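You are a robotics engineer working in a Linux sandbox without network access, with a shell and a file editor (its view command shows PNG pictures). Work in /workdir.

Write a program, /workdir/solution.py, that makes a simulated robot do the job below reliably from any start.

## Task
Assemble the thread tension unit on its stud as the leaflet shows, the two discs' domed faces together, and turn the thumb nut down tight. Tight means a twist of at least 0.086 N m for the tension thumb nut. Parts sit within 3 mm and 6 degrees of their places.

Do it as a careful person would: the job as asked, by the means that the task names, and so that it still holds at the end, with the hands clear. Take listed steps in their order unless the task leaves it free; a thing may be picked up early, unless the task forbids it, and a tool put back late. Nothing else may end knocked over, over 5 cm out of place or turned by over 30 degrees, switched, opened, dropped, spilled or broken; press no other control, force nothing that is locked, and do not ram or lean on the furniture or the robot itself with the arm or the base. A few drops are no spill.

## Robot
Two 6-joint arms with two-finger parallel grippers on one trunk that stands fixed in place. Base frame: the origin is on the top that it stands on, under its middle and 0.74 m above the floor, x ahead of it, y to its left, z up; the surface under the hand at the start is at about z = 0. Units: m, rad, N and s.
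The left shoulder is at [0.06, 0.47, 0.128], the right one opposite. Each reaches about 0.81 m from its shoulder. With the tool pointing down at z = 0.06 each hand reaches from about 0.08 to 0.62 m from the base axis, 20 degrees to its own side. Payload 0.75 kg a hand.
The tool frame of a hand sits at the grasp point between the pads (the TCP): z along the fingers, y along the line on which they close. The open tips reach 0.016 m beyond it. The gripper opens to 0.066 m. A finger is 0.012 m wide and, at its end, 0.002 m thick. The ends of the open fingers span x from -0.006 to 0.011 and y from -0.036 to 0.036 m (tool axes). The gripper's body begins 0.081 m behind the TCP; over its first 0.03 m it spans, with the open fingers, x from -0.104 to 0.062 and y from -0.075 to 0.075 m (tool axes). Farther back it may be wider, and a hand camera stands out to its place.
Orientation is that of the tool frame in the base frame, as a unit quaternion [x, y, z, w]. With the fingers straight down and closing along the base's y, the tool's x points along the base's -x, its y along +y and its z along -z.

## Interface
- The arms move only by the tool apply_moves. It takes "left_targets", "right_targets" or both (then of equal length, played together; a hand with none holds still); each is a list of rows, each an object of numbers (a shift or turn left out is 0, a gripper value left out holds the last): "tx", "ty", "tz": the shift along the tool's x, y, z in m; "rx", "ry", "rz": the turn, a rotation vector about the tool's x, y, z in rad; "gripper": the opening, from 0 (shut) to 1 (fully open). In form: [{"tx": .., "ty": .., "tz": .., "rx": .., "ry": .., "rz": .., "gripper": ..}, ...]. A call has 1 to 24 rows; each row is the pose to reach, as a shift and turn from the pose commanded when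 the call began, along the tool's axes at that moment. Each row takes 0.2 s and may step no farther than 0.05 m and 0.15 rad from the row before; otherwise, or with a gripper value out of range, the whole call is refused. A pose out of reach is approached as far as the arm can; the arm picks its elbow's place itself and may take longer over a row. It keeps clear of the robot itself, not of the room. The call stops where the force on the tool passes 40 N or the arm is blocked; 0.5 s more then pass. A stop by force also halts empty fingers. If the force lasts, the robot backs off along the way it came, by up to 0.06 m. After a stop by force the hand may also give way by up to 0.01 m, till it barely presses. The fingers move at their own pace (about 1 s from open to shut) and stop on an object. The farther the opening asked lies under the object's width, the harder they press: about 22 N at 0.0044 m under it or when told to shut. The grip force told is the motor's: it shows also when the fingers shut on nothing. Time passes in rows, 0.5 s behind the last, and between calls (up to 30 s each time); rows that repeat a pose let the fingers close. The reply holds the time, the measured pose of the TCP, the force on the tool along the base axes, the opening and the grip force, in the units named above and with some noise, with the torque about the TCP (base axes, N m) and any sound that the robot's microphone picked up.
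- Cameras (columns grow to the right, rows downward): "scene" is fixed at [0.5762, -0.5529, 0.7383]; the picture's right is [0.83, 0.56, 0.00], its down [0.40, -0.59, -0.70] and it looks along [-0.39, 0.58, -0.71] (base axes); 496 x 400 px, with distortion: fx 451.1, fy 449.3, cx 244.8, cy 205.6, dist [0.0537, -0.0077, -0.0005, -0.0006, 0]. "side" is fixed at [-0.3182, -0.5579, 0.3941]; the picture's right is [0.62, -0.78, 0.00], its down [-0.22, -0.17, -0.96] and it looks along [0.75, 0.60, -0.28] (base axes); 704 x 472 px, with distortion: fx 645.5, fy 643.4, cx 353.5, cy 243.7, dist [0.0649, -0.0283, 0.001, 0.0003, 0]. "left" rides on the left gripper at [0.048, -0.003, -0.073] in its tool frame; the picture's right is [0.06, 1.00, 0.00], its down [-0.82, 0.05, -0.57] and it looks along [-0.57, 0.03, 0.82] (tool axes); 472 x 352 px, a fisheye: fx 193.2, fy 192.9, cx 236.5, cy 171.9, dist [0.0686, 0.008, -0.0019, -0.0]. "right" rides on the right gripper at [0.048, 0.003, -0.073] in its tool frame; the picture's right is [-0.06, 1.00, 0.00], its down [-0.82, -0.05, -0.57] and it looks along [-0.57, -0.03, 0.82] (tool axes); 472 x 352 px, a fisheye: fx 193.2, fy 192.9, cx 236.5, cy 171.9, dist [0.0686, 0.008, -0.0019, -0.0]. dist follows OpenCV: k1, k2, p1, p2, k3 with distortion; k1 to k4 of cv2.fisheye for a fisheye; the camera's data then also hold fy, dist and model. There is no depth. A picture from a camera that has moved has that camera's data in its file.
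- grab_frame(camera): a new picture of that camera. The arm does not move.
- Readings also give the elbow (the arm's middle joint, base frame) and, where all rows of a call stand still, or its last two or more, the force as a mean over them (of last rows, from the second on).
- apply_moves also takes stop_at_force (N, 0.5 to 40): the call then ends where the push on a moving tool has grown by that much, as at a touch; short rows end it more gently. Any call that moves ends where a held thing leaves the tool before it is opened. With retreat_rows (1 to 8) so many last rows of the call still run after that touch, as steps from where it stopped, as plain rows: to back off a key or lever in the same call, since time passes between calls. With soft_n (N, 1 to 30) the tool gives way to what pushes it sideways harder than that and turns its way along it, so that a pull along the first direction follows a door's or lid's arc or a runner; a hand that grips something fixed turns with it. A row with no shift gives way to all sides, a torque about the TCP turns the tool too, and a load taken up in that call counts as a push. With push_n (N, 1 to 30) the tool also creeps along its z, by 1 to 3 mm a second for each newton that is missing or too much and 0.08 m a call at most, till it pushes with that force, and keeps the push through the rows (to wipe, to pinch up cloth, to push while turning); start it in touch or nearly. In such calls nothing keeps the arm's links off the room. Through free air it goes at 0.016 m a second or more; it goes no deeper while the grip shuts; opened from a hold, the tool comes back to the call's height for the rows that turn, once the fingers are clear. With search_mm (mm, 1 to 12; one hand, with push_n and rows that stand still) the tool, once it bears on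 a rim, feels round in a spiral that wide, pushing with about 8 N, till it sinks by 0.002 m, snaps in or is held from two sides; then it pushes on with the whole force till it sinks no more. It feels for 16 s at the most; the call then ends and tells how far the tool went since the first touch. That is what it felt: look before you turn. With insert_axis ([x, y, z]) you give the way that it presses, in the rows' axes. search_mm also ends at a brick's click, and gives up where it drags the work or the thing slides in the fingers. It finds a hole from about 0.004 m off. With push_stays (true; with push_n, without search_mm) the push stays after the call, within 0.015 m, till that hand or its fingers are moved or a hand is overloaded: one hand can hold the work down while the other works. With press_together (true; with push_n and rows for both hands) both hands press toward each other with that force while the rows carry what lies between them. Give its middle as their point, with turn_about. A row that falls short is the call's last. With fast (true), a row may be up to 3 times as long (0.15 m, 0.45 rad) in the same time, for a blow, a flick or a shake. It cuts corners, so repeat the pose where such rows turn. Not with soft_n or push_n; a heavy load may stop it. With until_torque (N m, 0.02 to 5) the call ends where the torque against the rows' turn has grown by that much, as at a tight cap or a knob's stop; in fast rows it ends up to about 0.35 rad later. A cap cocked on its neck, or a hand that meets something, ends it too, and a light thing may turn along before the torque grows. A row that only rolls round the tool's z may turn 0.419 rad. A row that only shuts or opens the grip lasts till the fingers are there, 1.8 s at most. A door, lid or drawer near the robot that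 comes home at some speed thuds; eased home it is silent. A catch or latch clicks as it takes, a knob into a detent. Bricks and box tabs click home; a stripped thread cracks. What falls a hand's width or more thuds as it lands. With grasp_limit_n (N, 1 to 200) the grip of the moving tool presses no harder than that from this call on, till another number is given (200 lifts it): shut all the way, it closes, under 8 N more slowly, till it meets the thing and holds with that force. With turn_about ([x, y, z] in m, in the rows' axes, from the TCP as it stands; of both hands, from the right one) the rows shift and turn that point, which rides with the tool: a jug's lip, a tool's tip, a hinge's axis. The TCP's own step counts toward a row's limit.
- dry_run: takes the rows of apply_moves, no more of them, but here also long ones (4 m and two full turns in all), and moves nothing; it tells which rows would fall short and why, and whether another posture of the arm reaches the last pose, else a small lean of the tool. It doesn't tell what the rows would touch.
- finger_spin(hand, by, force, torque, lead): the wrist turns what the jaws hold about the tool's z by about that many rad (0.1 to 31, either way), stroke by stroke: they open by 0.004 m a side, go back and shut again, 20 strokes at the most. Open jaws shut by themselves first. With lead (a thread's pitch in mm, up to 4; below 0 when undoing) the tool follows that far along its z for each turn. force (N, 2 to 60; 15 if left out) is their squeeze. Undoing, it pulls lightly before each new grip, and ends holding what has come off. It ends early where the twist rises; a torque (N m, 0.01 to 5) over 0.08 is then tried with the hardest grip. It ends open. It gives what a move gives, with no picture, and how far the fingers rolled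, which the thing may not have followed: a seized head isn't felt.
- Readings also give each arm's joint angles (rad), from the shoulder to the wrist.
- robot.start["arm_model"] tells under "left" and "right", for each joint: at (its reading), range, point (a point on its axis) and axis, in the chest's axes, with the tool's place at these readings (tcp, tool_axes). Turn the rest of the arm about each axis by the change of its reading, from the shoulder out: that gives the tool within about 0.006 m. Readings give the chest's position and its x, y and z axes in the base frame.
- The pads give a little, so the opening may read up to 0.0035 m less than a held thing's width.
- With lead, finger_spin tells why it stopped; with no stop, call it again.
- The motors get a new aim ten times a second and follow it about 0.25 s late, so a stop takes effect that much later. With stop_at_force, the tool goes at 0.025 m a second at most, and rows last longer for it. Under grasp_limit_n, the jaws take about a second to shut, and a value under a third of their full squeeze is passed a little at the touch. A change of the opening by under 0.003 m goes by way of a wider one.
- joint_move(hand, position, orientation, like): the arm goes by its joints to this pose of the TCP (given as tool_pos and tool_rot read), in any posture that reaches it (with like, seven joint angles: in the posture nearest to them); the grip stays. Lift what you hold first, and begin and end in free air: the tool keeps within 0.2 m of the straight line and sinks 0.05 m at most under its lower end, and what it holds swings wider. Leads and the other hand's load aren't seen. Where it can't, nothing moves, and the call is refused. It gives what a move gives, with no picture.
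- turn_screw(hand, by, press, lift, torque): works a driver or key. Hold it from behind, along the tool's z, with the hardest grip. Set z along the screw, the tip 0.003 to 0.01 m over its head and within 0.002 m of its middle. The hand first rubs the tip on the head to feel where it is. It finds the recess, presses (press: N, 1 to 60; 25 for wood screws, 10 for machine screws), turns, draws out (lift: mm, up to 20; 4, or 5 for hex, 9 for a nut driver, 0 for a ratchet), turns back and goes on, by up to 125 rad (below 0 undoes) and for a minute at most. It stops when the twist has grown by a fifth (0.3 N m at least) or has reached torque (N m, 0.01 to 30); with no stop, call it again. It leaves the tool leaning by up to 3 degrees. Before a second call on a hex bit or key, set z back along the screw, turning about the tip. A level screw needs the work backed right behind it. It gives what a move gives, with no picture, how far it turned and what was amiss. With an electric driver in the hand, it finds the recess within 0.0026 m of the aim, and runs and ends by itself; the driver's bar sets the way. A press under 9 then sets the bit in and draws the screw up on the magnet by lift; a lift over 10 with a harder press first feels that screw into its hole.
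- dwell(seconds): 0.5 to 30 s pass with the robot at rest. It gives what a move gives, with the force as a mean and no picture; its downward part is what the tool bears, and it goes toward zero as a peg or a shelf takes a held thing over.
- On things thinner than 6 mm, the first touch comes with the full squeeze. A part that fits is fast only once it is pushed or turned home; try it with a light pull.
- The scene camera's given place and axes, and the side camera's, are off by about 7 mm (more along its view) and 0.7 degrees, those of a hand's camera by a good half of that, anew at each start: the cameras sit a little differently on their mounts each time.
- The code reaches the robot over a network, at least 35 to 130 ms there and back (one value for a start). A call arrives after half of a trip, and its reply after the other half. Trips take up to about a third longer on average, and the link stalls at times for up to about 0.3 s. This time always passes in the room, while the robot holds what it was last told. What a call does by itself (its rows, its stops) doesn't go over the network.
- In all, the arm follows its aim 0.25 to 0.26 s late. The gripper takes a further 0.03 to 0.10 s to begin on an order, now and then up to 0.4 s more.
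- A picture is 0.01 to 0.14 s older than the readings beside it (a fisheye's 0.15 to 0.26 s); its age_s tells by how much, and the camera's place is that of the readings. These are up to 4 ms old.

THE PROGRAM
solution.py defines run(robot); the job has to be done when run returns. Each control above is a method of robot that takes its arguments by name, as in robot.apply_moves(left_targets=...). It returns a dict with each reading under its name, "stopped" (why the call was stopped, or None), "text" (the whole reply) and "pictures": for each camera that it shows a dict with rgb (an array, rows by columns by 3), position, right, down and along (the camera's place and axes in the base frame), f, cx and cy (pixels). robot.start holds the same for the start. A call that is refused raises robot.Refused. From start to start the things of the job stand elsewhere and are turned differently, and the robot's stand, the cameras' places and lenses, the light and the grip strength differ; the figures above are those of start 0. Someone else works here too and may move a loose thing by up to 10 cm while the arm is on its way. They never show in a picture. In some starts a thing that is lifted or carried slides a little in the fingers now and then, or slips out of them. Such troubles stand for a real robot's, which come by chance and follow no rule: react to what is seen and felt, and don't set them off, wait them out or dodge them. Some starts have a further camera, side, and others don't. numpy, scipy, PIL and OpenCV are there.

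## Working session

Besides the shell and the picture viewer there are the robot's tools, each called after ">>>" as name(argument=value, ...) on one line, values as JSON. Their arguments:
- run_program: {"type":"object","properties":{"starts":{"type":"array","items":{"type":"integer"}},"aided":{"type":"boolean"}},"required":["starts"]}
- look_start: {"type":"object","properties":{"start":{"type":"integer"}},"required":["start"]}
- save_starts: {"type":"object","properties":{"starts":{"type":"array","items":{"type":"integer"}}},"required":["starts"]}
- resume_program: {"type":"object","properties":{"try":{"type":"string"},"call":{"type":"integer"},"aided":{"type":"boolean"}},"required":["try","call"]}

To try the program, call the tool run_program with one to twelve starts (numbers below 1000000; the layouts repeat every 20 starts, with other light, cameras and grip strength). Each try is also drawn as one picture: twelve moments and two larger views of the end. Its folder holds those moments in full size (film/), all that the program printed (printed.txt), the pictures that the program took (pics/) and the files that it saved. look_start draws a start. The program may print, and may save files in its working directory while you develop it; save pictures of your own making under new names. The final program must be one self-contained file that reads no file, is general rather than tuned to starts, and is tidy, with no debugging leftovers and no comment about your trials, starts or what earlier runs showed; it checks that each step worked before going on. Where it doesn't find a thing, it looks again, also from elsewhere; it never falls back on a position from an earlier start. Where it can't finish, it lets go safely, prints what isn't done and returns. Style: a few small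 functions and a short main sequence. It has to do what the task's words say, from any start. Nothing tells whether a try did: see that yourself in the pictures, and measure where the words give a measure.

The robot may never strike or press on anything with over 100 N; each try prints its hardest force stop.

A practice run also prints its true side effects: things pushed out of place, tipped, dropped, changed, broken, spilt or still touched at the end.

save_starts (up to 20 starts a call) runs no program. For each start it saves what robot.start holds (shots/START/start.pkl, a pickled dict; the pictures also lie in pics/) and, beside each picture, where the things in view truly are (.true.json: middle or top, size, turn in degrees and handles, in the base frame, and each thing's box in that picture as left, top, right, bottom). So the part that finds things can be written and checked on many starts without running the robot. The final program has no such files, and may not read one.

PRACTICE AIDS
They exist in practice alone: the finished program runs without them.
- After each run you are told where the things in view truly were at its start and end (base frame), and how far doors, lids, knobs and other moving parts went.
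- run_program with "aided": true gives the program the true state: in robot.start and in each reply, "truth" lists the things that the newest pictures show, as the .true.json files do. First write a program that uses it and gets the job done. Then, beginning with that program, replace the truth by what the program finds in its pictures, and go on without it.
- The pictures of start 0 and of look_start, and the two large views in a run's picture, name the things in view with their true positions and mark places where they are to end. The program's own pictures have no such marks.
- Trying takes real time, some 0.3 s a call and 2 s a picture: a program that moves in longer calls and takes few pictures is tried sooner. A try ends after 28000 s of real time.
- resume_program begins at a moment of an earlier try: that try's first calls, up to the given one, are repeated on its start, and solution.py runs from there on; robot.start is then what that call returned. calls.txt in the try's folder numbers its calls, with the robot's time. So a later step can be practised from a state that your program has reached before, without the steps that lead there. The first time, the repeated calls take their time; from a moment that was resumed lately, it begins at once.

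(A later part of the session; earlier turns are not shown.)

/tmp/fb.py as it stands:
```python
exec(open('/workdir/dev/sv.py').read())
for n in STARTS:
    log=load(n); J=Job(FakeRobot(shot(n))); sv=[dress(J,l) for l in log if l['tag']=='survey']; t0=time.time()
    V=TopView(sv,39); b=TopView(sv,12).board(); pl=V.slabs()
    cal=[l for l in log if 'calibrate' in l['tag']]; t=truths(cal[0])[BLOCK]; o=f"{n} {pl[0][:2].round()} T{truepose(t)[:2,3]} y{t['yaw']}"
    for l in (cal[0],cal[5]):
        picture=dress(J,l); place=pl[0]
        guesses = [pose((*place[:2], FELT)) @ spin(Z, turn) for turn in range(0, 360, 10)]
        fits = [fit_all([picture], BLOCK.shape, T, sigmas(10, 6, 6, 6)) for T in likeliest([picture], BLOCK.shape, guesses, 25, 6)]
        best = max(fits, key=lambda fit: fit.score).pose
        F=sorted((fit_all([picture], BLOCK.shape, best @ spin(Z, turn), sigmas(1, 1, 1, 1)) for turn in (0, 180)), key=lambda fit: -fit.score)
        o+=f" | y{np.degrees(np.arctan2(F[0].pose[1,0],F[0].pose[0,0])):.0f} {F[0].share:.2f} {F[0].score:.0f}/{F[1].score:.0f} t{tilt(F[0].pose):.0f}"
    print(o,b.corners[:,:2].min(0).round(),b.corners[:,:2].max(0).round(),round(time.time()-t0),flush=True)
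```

```bash
cd /workdir && cat src/j_job.py; cat dev/mk.sh; ls dev
```

```text
# ---------------------------------------------------------------- the job

DRAW = 44.0                 # mm by which the block may be drawn nearer
TIGHT = 0.13                # N m: the twist asked for, with the wrist's friction and a margin
LOOSE = 54.0                # mm: an opening at which the fingers turn freely about the nut


class Job(Hands):
    """Builds the unit up on the stud."""

    drawn = False       # whether the block has been pulled nearer

    def height(self, part):
        return offset(self.block.pose, part.pose)[2]

    def over(self, part, x):
        """How high the part's hole for the stud (x = 0) or the pin lies, if it is in line with it."""
        hole = apply(inv(self.block.pose) @ part.pose, (x, 0, part.kind.eye if x else 0))
        return hole[2] if norm(hole[:2] - (x, 0)) < 3.8 else np.inf

    def sink(self, arm, part, goal, depth):
        """Centre the part over goal by the wrist, lower it to depth under goal by the shoulder, and wiggle it if it stays up."""
        held, lift = inv(arm.pose) @ part.pose, np.eye(6)[1]
        for _ in range(6):
            step = (arm.steer(held, goal) - arm.joints) * (1 - lift)
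            if norm(step * [0, 0, 0, 200, 200, 25]) < 0.3:
                break
            arm.play([arm.joints + step] * 2)
        drop = (arm.steer(held, goal @ pose(-depth * Z)) - arm.joints) * lift
        arm.play([arm.joints + drop * share for share in (0.2, 0.4, 0.6, 0.8, 1, 1)])
        for radius in (1.4, 2.0, 2.4):
            if offset(goal, part.pose)[2] < 1.5 - depth:
                break
            arm.wiggle(radius, 0.6)
        self.check_grip(arm, part, touched=True)

    def carry(self, arm, part, height, turn):
        return self.holding(arm, inv(arm.pose) @ part.pose, height, turn)

    def plan_again(self, arm, part):
        plan = self.plan_fit(arm, part, inv(arm.pose) @ part.pose)
        if not plan:
            raise Trouble(f"the {part.kind.name} has swung too far in the fingers")
        return plan

    def thread(self, arm, part, x):
        """Get the part over the tip of the stud (x = 0) or of the pin, feeling around if it does not go at once."""
        top, hole = (PIN_TOP, part.kind.eye) if x else (STUD_TOP, 0)
        for shift in ((0, 0), (0, 0), (0.7, 0), (-0.7, 0), (0, 0.6), (0, -0.6), (1.3, 0), (-1.3, 0)):
            turn, _ = self.plan_again(arm, part)
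            arm.arrive(self.carry(arm, part, top - hole + 6, turn), 1.5)
            self.map.loosen(self.block, sigmas(0.3, 0, 0, 0.2))
            self.check_grip(arm, part, touched=bool(x))
            if self.height(part) > top - hole + 1:
                self.sink(arm, part, pose(arm.pose[:3, :2] @ shift) @ self.on_stud(top - hole, turn), 4.5)
                if self.over(part, x) < top - 2.2 and tilt(inv(self.block.pose) @ part.pose) < 22:
                    return
            arm.go(arm.aloft(pose(self.block.pose[:3, 2] * 8) @ arm.pose, 0), step=4)
        raise Trouble(f"the {part.kind.name} does not go on")

    def lower(self, arm, part, height):
        """Slide a part that jams easily down in steps, and level it whenever it has swung."""
        for _ in range(10):
            way = min(self.height(part) - height, 10)
            if way < 2:
                break
            if tilt(inv(self.block.pose) @ part.pose) > 13:
                self.plan_again(arm, part)
                arm.go(self.carry(arm, part, self.height(part) + 1, 0), step=3)
            self.sink(arm, part, self.on_stud(self.height(part) - way / 2), way / 2)

    def fit(self, arm, part, turn):
        """Put the part on the stud, and a keyed one on the pin too; the nut is left on the stud's tip."""
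        if self.over(part, 0) > STUD_TOP - 2:
            self.travel(arm, arm.aloft(self.on_stud(STUD_TOP + 35, turn) @ inv(part.pose) @ arm.pose, 0))
            self.map.loosen(self.block, sigmas(0.5, 0, 0, 0.5))
            self.check_block(self.check_grip(arm, part))
            self.thread(arm, part, 0)
        if part.kind.keyed:
            self.lower(arm, part, PIN_TOP - part.kind.eye + 8)
            self.thread(arm, part, PIN)
        turn, release = self.plan_again(arm, part)
        if part.kind.keyed:
            self.lower(arm, part, release)
        elif part.kind is not NUT:
            arm.go(self.carry(arm, part, release, turn), step=3)
        self.let_go(arm, part)

    def seated(self, part):
        """Look from two sides whether the part has come down to its seat; if not, note where it hangs."""
        kind, arm = part.kind, min(self.arms, key=lambda arm: norm(arm.pose[:3, 3] - part.middle))
        pictures = [self.look_at(arm, part.middle, 115, turn, -25) for turn in (-50, 50)]
        self.check_block(*pictures)
        heights = np.arange(kind.seat, PIN_TOP + 6 if kind.keyed else STUD_TOP + 2, 3)
        slants = list(itertools.product(range(-45, 46, 9), range(-24, 25, 12))) if kind.keyed else [(0, 0)]
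        guesses = [self.on_stud(height, turn) @ spin(Y, tip) for height in heights for turn, tip in slants]
        seat = fit_all(pictures, kind.shape, self.on_stud(kind.seat), sigmas(0.3, 0.5, 1, 1))
        best = ranked(fit_all(pictures, kind.shape, T, sigmas(1, 1.5, 5, 4)) for T in likeliest(pictures, kind.shape, guesses, 1, 4))[-1]
        astray = np.abs(offset(self.on_stud(kind.seat), best.pose) / [4, 4, 4, 0.2, 0.2, 0.17 if kind.keyed else 9]).max() > 1
        if astray and best.share > 0.5 and best.score > max(seat.score, 6) + 6:
            self.map.put(part, best.pose, sigmas(1, 1.5, 4, 3), self.block)
            return False
        self.expect_on_stud(part)
        if not (has_colour(pictures, part) if kind is LOWER_DISC else seat.share > 0.45):     # the guard has the disc's outline
            self.lose(part, "is not on the stud")
        return True

    def advance(self, part):
        """Take the next step with the part; true once it is in its place."""
        if not self.block.known:
            self.survey()
        elif not part.known:
            self.find(part)
        elif part.holder in self.arms:
            self.bring(part.holder, part)
        elif part.holder and part.kind is NUT:
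            self.seated(part)
            return self.tighten(part)
        elif part.holder and self.seated(part):
            return True
        else:
            self.pick(part)
        return False

    def bring(self, arm, part):
        """Fit the held part if this hand can; if not, set it down to take it anew, or turn it over by way of the other hand."""
        self.check_grip(arm, part)
        held = inv(arm.pose) @ part.pose
        if plan := self.plan_fit(arm, part, held):
            self.fit(arm, part, plan[0])
        elif not self.can_set_upright(arm, part, held, part.grip) and (plan := self.plan_handover(arm, part, held, part.grip)):
            self.hand_over(arm, part, *plan)
        else:
            self.put_down(arm, part)

    def persist(self, step, *arguments):
        """Repeat step until it reports success; a few troubles on the way are borne."""
        troubles = 0
        for _ in range(40):
            try:
                if step(*arguments):
                    return
            except (Trouble, self.robot.Refused) as trouble:
                troubles += 1
                if troubles == 8:
                    raise
                print(f"Trying again: {trouble}.")
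        raise Trouble("there is no headway")

    def prepare(self):
        """Find the block, and have it within reach; true once that is done."""
        if not self.block.known:
            self.survey()
        elif self.drawn or max(map(self.comfort, self.arms)) > 0:
            return True
        else:
            self.draw_near()
        return False

    def draw_near(self):
        """Turning the nut takes a hand that stands upright over it; if none reaches, pull the block a little by its stud."""
        def ease(arm, shift):
            return arm.ease(pose(shift) @ self.at_stud(arm, STUD_TOP))
        shifts = [rot(Z * np.radians(turn)) @ X * length for length in np.arange(20, DRAW + 1, 6) for turn in range(90, 271, 10)]
        options = [(min(ease(arm, shift), 0.06) * 400 + min(self.clearance(BLOCK.shape, pose(shift) @ self.block.pose, self.block), 8)
                    - norm(shift) / 20 + arm.side, arm, shift) for arm in self.arms for shift in shifts]
        _, arm, shift = max(options, key=lambda option: option[0])
        T = min((self.at_stud(arm, 42, roll) for roll in np.arange(-2.6, 2.7, 0.1)), key=lambda T: abs(T[:3, 0] @ shift))
        self.travel(arm, arm.aloft(raised(T, STUD_TOP - 25), 0), 20)
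        self.look(arm)
        arm.go(arm.leant(T, apply(T, PAD)), step=8)
        arm.grip(0, grasp_limit_n=15)
        start, self.drawn = arm.pose, True
        for pull in range(20, 80, 4):
            arm.go(pose(unit(shift) * pull) @ start, step=6)
            if norm(arm.pose[:3, 3] - start[:3, 3]) > norm(shift) - 3:
                break
        arm.go(arm.pose)
        arm.grip(20)
        self.map.put(self.block, pose((arm.pose - start)[:3, 3] * [1, 1, 0]) @ self.block.pose, sigmas(3, 0.1, 0.1, 10))
        if not self.look_at(arm, self.block.middle - 20 * Z, 200).seen[self.block]:
            self.block.forget()

    def nut_height(self, arm, nut):
        self.map.loosen(self.block, sigmas(0.5, 0, 0, 0.5))
        self.map.loosen(nut, sigmas(0.1, 1, 0.1, 0))
        picture = self.look(arm)
        self.check_block(picture)
        self.map.see(picture, nut)
        return self.height(nut)

    def grip_nut(self, arm, height, force):
        arm.arrive(self.at_stud(arm, height + 4, -1.5), 1.0)
        arm.grip(0, grasp_limit_n=force)
        if arm.width < 18:
            arm.grip(LOOSE)
            raise Trouble("the thumb nut is not between the fingers")

    def stroke(self, arm, height):
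        """Turn the nut by half a turn with a light grip; true if it met with resistance."""
        self.grip_nut(arm, height, 6)
        stopped = arm.roll(until_torque=0.05)["stopped"]
        if stopped:
            arm.take_aim()
        arm.grip(LOOSE)
        arm.send([np.r_[0, 0, 0, 0, 0, (-1.5 - arm.reading[5]) * row / 9] for row in range(1, 10)])
        return bool(stopped)

    def wrench(self, arm):
        """Turn the nut a little with the hardest grip; gives the twist that it stood."""
        self.grip_nut(arm, NUT.seat, 200)
        twists = []
        for _ in range(3):
            arm.send([np.r_[0, 0, 0, 0, 0, turn] for turn in (0.05, 0.1, 0.1, 0.1, 0.1)])
            twists.append(-arm.twist)
        arm.grip(LOOSE)
        return np.mean(twists[1:])

    def tighten(self, nut):
        """Run the nut down until it resists, then turn it on until it has twice stood the twist."""
        arm, resists, firm = max(self.arms, key=self.comfort), False, 0
        self.travel(arm, arm.aloft(self.at_stud(arm, STUD_TOP + 25, -1.5), 0), LOOSE)
        for _ in range(40):
            height = self.nut_height(arm, nut)
            if resists and height < NUT.seat + 4:
                twist = self.wrench(arm)
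                resists, firm = twist > TIGHT / 2, firm + (twist > TIGHT)
                if firm == 2:
                    return True
            else:
                resists = self.stroke(arm, height)
        raise Trouble("the thumb nut does not come tight")

    def withdraw(self):
        """Set down what is still held, and take the hands away."""
        steps = [functools.partial(self.put_down, part.holder, part, True) for part in self.parts if part.holder in self.arms]
        for step in steps + [functools.partial(self.park, arm) for arm in self.arms]:
            try:
                step()
            except (Trouble, self.robot.Refused) as trouble:
                print(f"While withdrawing: {trouble}.")


def run(robot):
    job = Job(robot)
    todo = list(job.parts)
    try:
        job.persist(job.prepare)
        while todo:
            job.persist(job.advance, todo[0])
            todo.pop(0)
        print("The tension unit is assembled and the thumb nut is tight.")
    except (Trouble, robot.Refused) as trouble:
        print(f"Giving up, as {trouble}. Not done: {', '.join(part.kind.name for part in todo)}.")
    job.withdraw()
#!/bin/bash
cd /workdir; cat src/[a-y]*.py dev/exp_head.py dev/spy.py "$@" > solution.py; python3 -m py_compile solution.py
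ba.py
ba0.pkl
ba2.py
ba3.py
base.py
c1.py
c2.py
c3.py
c4.py
c5.py
cal.py
cam.py
dims.json
dims.pkl
e1.py
e2.py
e3.py
e4.py
e5.py
ed.py
exp_head.py
fb.py
finger.py
fit0.py
idt.py
init.pkl
kin0.py
kinds.tpl
last.sh
lib.py
mk.sh
pl.py
r0.py
r1.py
r2.py
r3.py
resume.py
s1.py
spy.py
st.py
sv.py
t1.py
t2.py
t3.py
t4.py
t5.py
t6.py
t7.py
t8.py
v1.py
v2.py
v3.py
v4.py
v5.py
```

```bash
cd /workdir && cat dev/spy.py; cat dev/exp_head.py; cat dev/v4.py; cat dev/fb.py
```

```text
# instrumentation
TRUTH={}; T0=time.time()
def wrap(cls,name,after=None,before=None):
    f=getattr(cls,name)
    def g(self,*a,**k):
        if before: before(self,*a)
        r=f(self,*a,**k)
        if after: after(self,r,*a)
        return r
    setattr(cls,name,g)
class Spy:
    def __init__(s,robot): s.r=robot; s.start=robot.start; s.Refused=robot.Refused; s.n=0
    def __getattr__(s,n):
        f=getattr(s.r,n)
        def g(**k):
            s.n+=1; r=f(**k)
            if n=='grab_frame':
                s.last=r; discs=[]
                for t in r.get('truth') or []:
                    if t['name']=='tension disc': discs.append(t)
                    elif truekind(t): TRUTH[truekind(t)]=t
                for t in discs: TRUTH[truekind(t)]=t
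            elif r.get('stopped'):
                if 'until_torque' not in k: say('   STOP',r['stopped'][:110])
            else:
                x=[l for l in r['text'].split('\n') if l.strip() and 'joints allow' not in l and not l.startswith(('time:','left_','right_','chest ','Picture','picture'))]
                if x and n!='joint_move': say('   TEXT',' | '.join(x)[:200])
            return r
        return g
SPY=None
LINES=[]
def say(*a): LINES.append(f'{SPY.n:4d} '+' '.join(map(str,a)))
def print(*a):
    import builtins; say('!!',*a); builtins.print(SPY.n,*[str(x)[:90] for x in a])
def L(v,n=0): return str((np.round(v,n) if n else np.round(v).astype(int)).tolist()).replace(' ','')
def tr(k):
    t=TRUTH.get(k); return '' if not t else f"T{L(np.array(t['centre'])*1000)} y{t['yaw']:.0f} t{t['tilt']}"
def trel(k):
    t,b=TRUTH.get(k),TRUTH.get(BLOCK)
    if not t or not b: return ''
    B=pose(np.array(b['centre'])*1000)@spin(Z,b['yaw'])@pose((0,0,-52))
    return f"Trel{L(apply(inv(B),truepose(t)[:3,3]))} t{t['tilt']}"+(f" y{(t['yaw']-b['yaw']+180)%360-180:.0f}" if k.keyed else '')
def caller(n=3):
    import sys; f=sys._getframe(3); o=[]
    while f and len(o)<n:
        if f.f_code.co_name not in('g','<listcomp>','look_at','find_again'): o.append(f.f_code.co_name)
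        f=f.f_back
    return '<'.join(o)
def yaw(T): return np.degrees(np.arctan2(T[1,0],T[0,0]))
def pz(T): return f'{L(T[:3,3])} y{yaw(T):.0f} t{tilt(T):.0f}'
def relog(J,A,tag):
    LOG[-1].update(tag=tag,cam=A.camera,tool=A.pose,things={t.kind.name:(t.pose,getattr(t.holder,'name',None) or (t.holder and 'block')) for t in J.map.things if t.known})
wrap(Job,'look',lambda J,p,A:(record(J,A,J.robot.last,caller(),{t.kind.name:f and round(float(f.share),2) for t,f in p.seen.items()}),LOG[-1].update(n=SPY.n)))
SEEN=[None]
wrap(Map,'see',lambda M,f,p,t:SEEN.__setitem__(0,f))
def after_check(J,p,A,part,*a):
    relog(J,A,part.kind.name[:8]+' '+caller()); h=inv(A.pose)@part.pose; f=SEEN[0]
    o=f'   #{len(LOG)-1} {caller().split("<")[0]:6s} {L(h[:3,3],1)} sw{np.degrees(np.arctan2(h[0,2],-h[2,2])):.0f} s{f.share*100 if f else 0:.0f}'
    if J.block.known and norm(offset(J.block.pose,part.pose)[:2])<30:
        R=inv(J.block.pose)@part.pose; o+=f' rel{L(R[:3,3],1)} t{tilt(R):.0f}'+(f' y{yaw(R):.0f} ' if part.kind.keyed else ' ')+trel(part.kind)
    else: o+=f' w{A.width:.1f} at t{tilt(part.pose):.0f} '+tr(part.kind)
    say(o)
wrap(Job,'check_grip',after_check)
def after_go(A,r,*goals):
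    m=A.pose[:3,3]-goals[-1][:3,3]
    if norm(m)>7.5: say('      miss',A.name,L(m),caller(2),'q',L(A.reading,1))
wrap(Arm,'go',after_go)
wrap(Arm,'wiggle',lambda A,r,*a:LINES.__setitem__(-1,LINES[-1]+f' ~{A.force[2]:.0f}'))
wrap(Job,'survey',lambda J,r:say('survey:',len(J.spots),'spots; block',pz(J.block.pose),tr(BLOCK),'cpu',round(time.process_time())))
wrap(Job,'draw_near',lambda J,r:say('drawn',J.block.known and pz(J.block.pose),tr(BLOCK)))
EX=[]
explain0=explain
def explain(ps,kind,place,levels,flat):
    f=explain0(ps,kind,place,levels,flat); EX.append((f.score,f'{kind.name[:5]}{"" if flat else "/"} {f.score:.0f} {f.share:.2f}')); return f
def after_ex(J,r,spot,w):
    P=[p for p in J.parts if p.known and not p.holder and norm((p.middle-spot.place)[:2])<25]; relog(J,J.nearest(spot.place),'examine')
    say(f'  #{len(LOG)-1} exam',L(spot.place[:2]),*[f'{p.kind.name} {L(p.middle)} t{tilt(p.pose):.0f} {tr(p.kind)}' for p in P],'|',*[e[1]+';' for e in sorted(EX)[::-1][:2]]); EX.clear()
wrap(Job,'examine',after_ex)
wrap(Job,'persist',None,lambda J,s,*p:say('==',p[0].kind.name if p else '','cpu',round(time.process_time()),'real',round(time.time()-T0)))
wrap(Job,'close_on',lambda J,r,A,p,rel,g:LINES.__setitem__(-1,LINES[-1]+f' > #{len(LOG)-1} w{A.width:.1f}'),lambda J,A,p,rel,g:say(f'  pick {A.name} x{g[0]} lean {180-tilt(rel):.0f} turn {yaw(rel@spin(Y,180)):.0f} tool t{180-tilt(A.pose):.0f}'))
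wrap(Job,'hand_over',None,lambda J,A,p,*a:say('  handover',A.name))
wrap(Job,'put_down',lambda J,r,A,p,*a:say('  put down',pz(p.pose)))
FA=[]
fit_all0=fit_all
def fit_all(*a):
    f=fit_all0(*a); FA.append(f); del FA[:-5]; return f
seated0=Job.seated
def seated(J,p):
    try: return seated0(J,p)
    finally:
        relog(J,[a for a in J.arms if a.name==LOG[-1]['arm']][0],'seat '+p.kind.name); s,b=FA[0],ranked(FA[1:])[-1]
        if J.block.known: say(f'  #{len(LOG)-1} SEAT {s.score:.0f} {s.share:.2f} best {b.score:.0f} {b.share:.2f}',pz(inv(J.block.pose)@b.pose),trel(p.kind),'want',p.kind.seat,tr(BLOCK))
Job.seated=seated
wrap(Job,'nut_height',lambda J,r,A,p:(relog(J,A,'nut'),say(f'  #{len(LOG)-1} nut z {r:.1f} s{SEEN[0].share*100 if SEEN[0] else 0:.0f}',trel(NUT),'y%.0f'%TRUTH[NUT]['yaw'],tr(BLOCK))))
wrap(Job,'stroke',lambda J,r,A,h:r and say('  stop'))
wrap(Job,'wrench',lambda J,r,A:say('  twist',round(r,3)))
run0=run
def run(robot):
    global SPY
    SPY=Spy(robot); pickle.dump(robot.start,open('start.pkl','wb'))
    try: run0(SPY)
    finally: say('end cpu',round(time.process_time()),'real',round(time.time()-T0)); open('trace.txt','w').write('\n'.join(LINES)+'\n'); dump()

import pickle,time
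np.set_printoptions(precision=2, suppress=True, linewidth=170)
NAMES={'tension stud block':BLOCK,'spring barrel':BARREL,'check spring':CHECK_SPRING,'thread guard':GUARD,'release washer':RELEASE_WASHER,'stop washer':STOP_WASHER,'beehive spring':BEEHIVE,'numbered dial':DIAL,'tension thumb nut':NUT}
def truekind(t):
    if t['name']=='tension disc': return UPPER_DISC if t['tilt']>90 else LOWER_DISC
    return NAMES.get(t['name'])
def truepose(t):
    n=t['name']; T=pose(np.array(t['centre'])*1000)@spin(Z,t['yaw'])
    if t['tilt']>170 and n!='tension disc': T=T@spin(X,180)
    off={'check spring':-9.5,'thread guard':-7.5}.get(n,0)
    return T@pose((off,0,-t['size'][2]*500))
def errs(A): return np.r_[np.degrees(A.error[:6]),A.error[6:9],np.degrees(A.error[9:12])]
LOG=[]
def dump():
    pickle.dump(LOG,open('log.pkl','wb'))
def record(job,arm,reply,tag,shares=None):
    LOG.append(dict(tag=tag,arm=arm.name,pic=reply['pictures'][arm.name],reading=arm.reading.copy(),w=arm.width,truth=reply.get('truth'),error=arm.error.copy(),cam=arm.camera,tool=arm.pose,shares=shares,
      things={t.kind.name:(t.pose,getattr(t.holder,'name',None) or (t.holder and 'block')) for t in job.map.things if t.known}))
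def d6(d): return np.r_[d[:3],np.degrees(d[3:])]
exec(open('/workdir/dev/lib.py').read())
KN={k.name:k for k in [BLOCK]+PARTS}
class FakeArm:
    def __init__(s,l): s.reading=l['reading']; s.cam=l['cam']
    def camera_at(s,r): return s.cam
def pic_of(l):
    pic=Picture(l['pic'],FakeArm(l)); V=inv(l['cam']); w=round(l['w'])
    pic.screens=[(fingers(w),V@l['tool']),(palm(w),V@l['tool'])]+[(KN[m].shape,V@U) for m,(U,hh) in l['things'].items() if hh or m=='block']
    return pic
def shot_of(i,l,h=70,z=2.5,c=None,only=None,over=True):
    pic=pic_of(l); V=inv(l['cam'])
    items=[(KN[n].shape,V@T) for n,(T,hd) in l['things'].items() if (only is None or n in only) and norm((V@T)[:3,3])<400]
    if c is None: c=pic.project(apply(V@l['tool'],[8,0,18]))
    elif c=='stud': c=pic.project(apply(V@l['things']['block'][0],[5,0,60]))
    elif isinstance(c,str): c=pic.project(apply(V@l['things'][c][0],KN[c].middle))
    return draw(pic,items if over else [],c=np.array(c,float),h=h,z=z,txt=f"{i} {l['tag']}",r=11)
if __name__=='__main__':
    # run, indices, halfsize, [x], [centre kind], out
    log=pickle.load(open(f'/workdir/runs/{sys.argv[1]}/log.pkl','rb')); sel=[]
    for a in sys.argv[2].split(','):
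        b=list(map(int,a.split('-'))); sel+=range(b[0],b[-1]+1)
    h=float(sys.argv[3]); mode=sys.argv[4] if len(sys.argv)>4 else 'o'; c=sys.argv[5] if len(sys.argv)>5 and sys.argv[5]!='-' else None
    ims=[shot_of(i,log[i],h,160/h,over=m=='o',c=c) for m in mode for i in sel]
    sheet(ims,min(5,len(sel)),'/workdir/v/'+(sys.argv[6] if len(sys.argv)>6 else 'a')+'.png')
exec(open('/workdir/dev/v4.py').read().split("if __name__")[0])
for run in sys.argv[1:]:
    log=pickle.load(open(f'/workdir/runs/{run}/log.pkl','rb'))
    for i,l in enumerate(log):
        if l['tag'].startswith('find_block'):
            t=[t for t in l['truth'] if truekind(t) is BLOCK]
            if not t: print(run,i,'block not in view',l['tool'][:3,3].round()); continue
            T=truepose(t[0]); p=pic_of(dict(l,things={}))
            f0=fit_all([p],BLOCK.shape,T,sigmas(14,8,4,3))
            f=[fit_all([p],BLOCK.shape,f0.pose@spin(Z,u),sigmas(2,4,2,1)) for u in (0,180)]
            print(run,i,l['tool'][:3,3].round(),[f'{a.score:.0f} {a.share:.2f}' for a in f])
```

```bash
cd /workdir && wc -l runs/025_start18/trace.txt && awk '{ if ($1+0>=590 && $1+0<=700) print }' runs/025_start18/trace.txt | cut -c1-230 | head -90
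```

```text
129 runs/025_start18/trace.txt
 597   #152 SEAT 32 0.64 best 37 0.69 [0,0,81] y-0 t2 Trel[2,-8,80] t11 want 81 T[174,-199,61] y-101 t11
 597 == thumb nut cpu 191 real 1860
 600   pick right x0 lean 0 turn 75 tool t0 > #155 w23.6
 616    #156 bring  [4.3,0.0,18.3] sw-1 s78 w23.6 at t1 T[221,-42,40] y42 t0
 618    #157 fit    [4.2,0.1,18.2] sw-1 s66 rel[1.0,-1.0,138.3] t0 Trel[4,-20,134] t12
 622    #158 thread [4.2,0.0,18.0] sw-1 s74 rel[0.1,-0.2,111.4] t0 Trel[3,-14,108] t12
 630    #159 sink   [4.1,0.1,18.0] sw1 s74 rel[0.2,-0.1,100.6] t1 Trel[2,-11,98] t12
 638   #161 SEAT 37 0.70 best 37 0.71 [0,0,99] y0 t1 Trel[2,-11,98] t11 want 93 T[174,-199,61] y-101 t11
 641   #162 nut z 93.0 s0 Trel[2,-11,98] t11 y51 T[174,-199,61] y-101 t11
 647   stop
 648   #163 nut z 93.0 s0 Trel[2,-10,98] t11 y-40 T[173,-199,61] y-101 t11
 654   twist 0.049
 655   #164 nut z 93.0 s0 Trel[2,-11,98] t11 y-57 T[172,-200,60] y-99 t11
 662 !! Trying again: the block is not where it was.
```

```bash
cd /workdir && sed -n '/== thumb nut/,$p' runs/025_start18/trace.txt | cut -c1-200; python3 dev/v4.py 025_start18 162-166 90 xo stud a
```

```text
 597 == thumb nut cpu 191 real 1860
 600   pick right x0 lean 0 turn 75 tool t0 > #155 w23.6
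 616    #156 bring  [4.3,0.0,18.3] sw-1 s78 w23.6 at t1 T[221,-42,40] y42 t0
 618    #157 fit    [4.2,0.1,18.2] sw-1 s66 rel[1.0,-1.0,138.3] t0 Trel[4,-20,134] t12
 622    #158 thread [4.2,0.0,18.0] sw-1 s74 rel[0.1,-0.2,111.4] t0 Trel[3,-14,108] t12
 630    #159 sink   [4.1,0.1,18.0] sw1 s74 rel[0.2,-0.1,100.6] t1 Trel[2,-11,98] t12
 638   #161 SEAT 37 0.70 best 37 0.71 [0,0,99] y0 t1 Trel[2,-11,98] t11 want 93 T[174,-199,61] y-101 t11
 641   #162 nut z 93.0 s0 Trel[2,-11,98] t11 y51 T[174,-199,61] y-101 t11
 647   stop
 648   #163 nut z 93.0 s0 Trel[2,-10,98] t11 y-40 T[173,-199,61] y-101 t11
 654   twist 0.049
 655   #164 nut z 93.0 s0 Trel[2,-11,98] t11 y-57 T[172,-200,60] y-99 t11
 662 !! Trying again: the block is not where it was.
 722 !! Trying again: the block is not in sight.
 781 !! Trying again: the block is not in sight.
 840 !! Trying again: the block is not in sight.
 899 !! Trying again: the block is not in sight.
 958 !! Trying again: the block is not in sight.
1017 !! Trying again: the block is not in sight.
1074 survey: 10 spots; block [181,-200,8] y-99 t11 T[172,-200,60] y-99 t11 cpu 847
1080   #330 SEAT 35 0.72 best 34 0.71 [0,0,98] y0 t1 Trel[2,-11,97] t11 want 93 T[172,-200,60] y-99 t11
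1085   #331 nut z 96.3 s63 Trel[2,-11,97] t11 y141 T[172,-200,60] y-99 t11
1094   #332 nut z 96.9 s66 Trel[2,-11,97] t11 y-39 T[172,-200,60] y-99 t11
1102   #333 nut z 96.6 s69 Trel[2,-10,96] t11 y148 T[171,-200,60] y-99 t11
1109   #334 nut z 96.6 s70 Trel[2,-10,96] t11 y-19 T[171,-200,60] y-99 t11
1119   #335 nut z 96.8 s70 Trel[2,-10,95] t11 y163 T[171,-200,60] y-99 t11
1128   #336 nut z 97.4 s62 Trel[2,-10,95] t11 y-18 T[171,-200,60] y-99 t11
1138   #337 nut z 97.2 s79 Trel[2,-10,94] t11 y163 T[171,-200,60] y-99 t11
1145   #338 nut z 96.4 s71 Trel[2,-10,94] t11 y-15 T[171,-200,60] y-99 t11
1152   #339 nut z 96.4 s61 Trel[1,-9,94] t11 y162 T[170,-200,60] y-98 t11
1162   #340 nut z 95.7 s78 Trel[1,-9,94] t11 y-17 T[170,-200,60] y-98 t11
1168   #341 nut z 94.6 s67 Trel[1,-9,92] t11 y169 T[170,-200,60] y-98 t11
1177 !! Giving up, as the block is not where it was. Not done: thumb nut.
1179 end cpu 854 real 4414Traceback (most recent call last):
  File "/workdir/dev/v4.py", line 23, in <module>
    ims=[shot_of(i,log[i],h,160/h,over=m=='o',c=c) for m in mode for i in sel]
         ~~~~~~~^^^^^^^^^^^^^^^^^^^^^^^^^^^^^^^^^^
  File "/workdir/dev/v4.py", line 14, in shot_of
    elif c=='stud': c=pic.project(apply(V@l['things']['block'][0],[5,0,60]))
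                                          ~~~~~~~~~~~^^^^^^^^^
KeyError: 'block'
```

View /workdir/v/a.png

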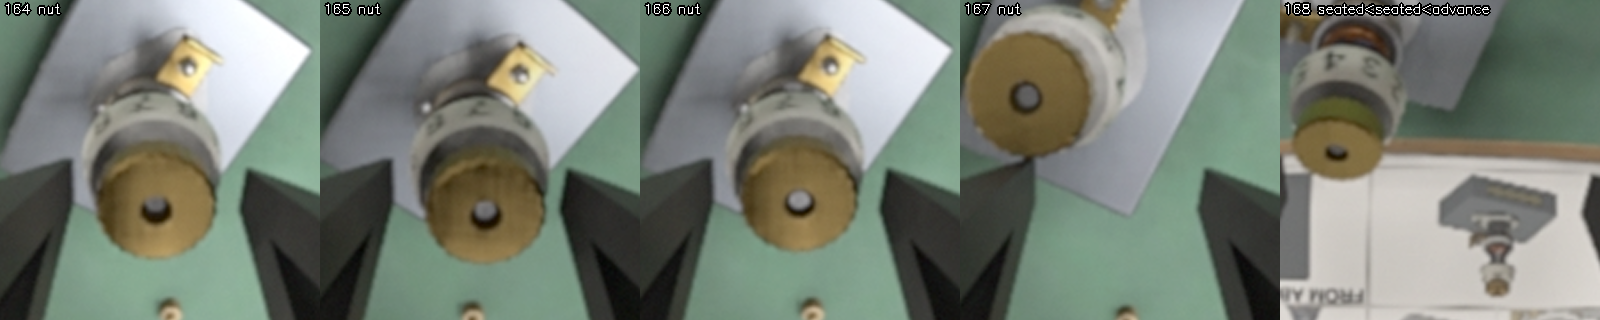

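```bash
cd /workdir && python3 dev/v4.py 025_start18 162-165,341-342 110 xo - a; for s in 15 17; do echo == $s; sed -n '/== thumb nut/,$p' runs/025_start$s/trace.txt | cut -c1-170; done
```

```text
== 15
 561 == thumb nut cpu 191 real 1813
 571   #165 exam [142,-212] thumb nut [143,-210,8] t0 T[147,-212,7] y112 t0 | thumb 38 0.67;
 573   pick right x0 lean 10 turn 75 tool t10 > #168 w23.5
 582    #169 bring  [4.8,-0.1,18.8] sw-10 s73 w23.5 at t0 T[147,-212,32] y111 t0
 584    #170 fit    [4.8,-0.1,18.8] sw-11 s63 rel[-0.6,0.7,139.5] t2 Trel[1,0,140] t2
 593    #171 thread [4.9,-0.0,18.8] sw-11 s67 rel[1.0,-0.7,103.1] t1 Trel[1,-1,103] t0
 596       miss right [0,0,-8] arrive<thread q [1.0,1.0,0.4,0.0,1.5,-0.1]
 604    #172 thread [4.8,-0.0,18.7] sw-11 s70 rel[0.2,-0.2,103.5] t0 Trel[1,-1,104] t1
 607       miss right [0,0,-8] arrive<thread q [1.0,1.0,0.4,0.0,1.5,-0.1]
 611       miss right [0,0,-8] arrive<thread q [1.0,1.0,0.4,0.0,1.5,-0.1]
 616    #173 thread [4.8,-0.0,18.7] sw-10 s71 rel[0.6,-0.2,106.2] t0 Trel[1,-1,107] t1
 619    #174 sink   [4.7,-0.0,18.6] sw-10 s71 rel[-0.2,0.1,100.1] t0 Trel[0,0,100] t1
 626   #176 SEAT 39 0.72 best 38 0.72 [0,0,98] y0 t1 Trel[0,0,99] t0 want 93 T[389,24,64] y-112 t0
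 631   #177 nut z 95.8 s69 Trel[0,0,99] t0 y98 T[389,24,64] y-112 t0
 637   stop
 638   #178 nut z 97.8 s58 Trel[0,0,99] t0 y49 T[389,24,64] y-112 t0
 644   #179 nut z 97.4 s69 Trel[0,0,98] t0 y-131 T[389,24,64] y-112 t0
 653   #180 nut z 97.1 s62 Trel[0,0,98] t0 y50 T[389,24,64] y-112 t0
 659   #181 nut z 96.8 s68 Trel[0,0,97] t0 y-130 T[389,24,64] y-112 t0
 665   #182 nut z 96.7 s65 Trel[0,0,97] t0 y49 T[389,24,64] y-112 t0
 673   stop
 674   #183 nut z 96.8 s68 Trel[0,0,96] t0 y-16 T[389,24,64] y-112 t0
 684   twist 0.045
 685   #184 nut z 96.8 s65 Trel[0,0,96] t0 y-33 T[388,26,64] y-112 t0
 697   #185 nut z 96.3 s64 Trel[0,0,96] t0 y160 T[388,26,64] y-112 t0
 703   #186 nut z 96.5 s58 Trel[0,0,95] t0 y-20 T[388,26,64] y-112 t0
 713   #187 nut z 95.0 s62 Trel[0,0,95] t0 y161 T[388,26,64] y-112 t0
 724   #188 nut z 94.4 s71 Trel[0,0,94] t0 y-19 T[388,26,64] y-112 t0
 735   #189 nut z 94.1 s63 Trel[0,0,94] t0 y162 T[388,26,64] y-112 t0
 745   #190 nut z 93.6 s67 Trel[0,0,93] t0 y-19 T[388,26,64] y-112 t0
 755   #191 nut z 93.3 s64 Trel[0,0,93] t0 y161 T[388,26,64] y-112 t0
 765   #192 nut z 92.9 s60 Trel[0,0,93] t0 y59 T[388,26,64] y-112 t0
 772   stop
 773   #193 nut z 92.6 s62 Trel[0,0,93] t0 y59 T[387,26,64] y-112 t0
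 781   twist 0.05
 782 !! Trying again: the block is not where it was.
 837 !! Trying again: the block is not in sight.
 893 !! Trying again: the block is not in sight.
 950 !! Trying again: the block is not in sight.
1006 !! Trying again: the block is not in sight.
1062 !! Trying again: the block is not in sight.
1118 !! Trying again: the block is not in sight.
1174 !! Giving up, as the block is not in sight. Not done: thumb nut.
1176 end cpu 956 real 4861
== 17
 661 == thumb nut cpu 400 real 2479
 664   pick right x0 lean 0 turn 75 tool t0 > #199 w23.9
 673    #200 bring  [3.3,-0.2,17.4] sw0 s79 w23.9 at t1 T[200,-95,41] y-145 t1
 675    #201 fit    [3.3,-0.2,17.3] sw0 s69 rel[1.6,-0.5,142.5] t0 Trel[1,0,142] t1
 680    #202 thread [3.2,-0.2,17.3] sw0 s66 rel[0.8,0.2,109.4] t0 Trel[0,1,110] t1
 684    #203 sink   [3.2,-0.2,17.2] sw1 s76 rel[0.9,-0.1,99.8] t1 Trel[0,0,100] t0
 692   #205 SEAT 22 0.58 best 44 0.76 [0,0,99] y-0 t0 Trel[0,0,100] t0 want 93 T[345,-33,64] y-12 t0
 695   #206 nut z 99.2 s85 Trel[0,0,100] t0 y133 T[345,-33,64] y-12 t0
 706 !! Trying again: the block is not where it was.
 765 !! Trying again: the block is not in sight.
 827 survey: 7 spots; block [345,-32,12] y-12 t0 T[345,-33,64] y-12 t0 cpu 548
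 832   #259 SEAT 32 0.66 best 33 0.67 [0,0,99] y0 t1 Trel[0,0,98] t0 want 93 T[345,-33,64] y-12 t0
 837   #260 nut z 96.1 s81 Trel[0,0,98] t0 y-42 T[345,-33,64] y-12 t0
 845   #261 nut z 97.4 s76 Trel[0,0,98] t0 y136 T[345,-33,64] y-12 t0
 855   stop
 856   #262 nut z 97.2 s80 Trel[0,0,98] t0 y-23 T[345,-33,64] y-12 t0
 869   #263 nut z 97.2 s80 Trel[0,0,98] t0 y161 T[345,-33,64] y-12 t0
 876   #264 nut z 96.7 s82 Trel[0,0,96] t0 y-19 T[345,-33,64] y-12 t0
 887   #265 nut z 95.9 s80 Trel[0,0,96] t0 y165 T[345,-33,64] y-12 t0
 894   #266 nut z 95.7 s83 Trel[0,0,96] t0 y-9 T[345,-33,64] y-12 t0
 904   #267 nut z 95.1 s82 Trel[0,0,96] t0 y179 T[345,-33,64] y-12 t0
 914   #268 nut z 94.3 s85 Trel[0,0,94] t0 y1 T[345,-33,64] y-12 t0
 922   #269 nut z 93.9 s84 Trel[0,0,94] t0 y-175 T[345,-33,64] y-12 t0
 932   #270 nut z 93.4 s85 Trel[0,0,94] t0 y10 T[345,-33,64] y-12 t0
 939   #271 nut z 93.2 s81 Trel[0,0,94] t0 y-158 T[345,-33,64] y-12 t0
 949   stop
 950   #272 nut z 93.4 s86 Trel[0,0,94] t0 y171 T[344,-33,64] y-12 t0
 959   twist 0.124
 960 !! Trying again: the block is not where it was.
1019 !! Trying again: the block is not in sight.
1078 !! Trying again: the block is not in sight.
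1136 !! Trying again: the block is not in sight.
1195 !! Trying again: the block is not in sight.
1254 !! Giving up, as the block is not in sight. Not done: thumb nut.
1256 end cpu 1043 real 4878
```

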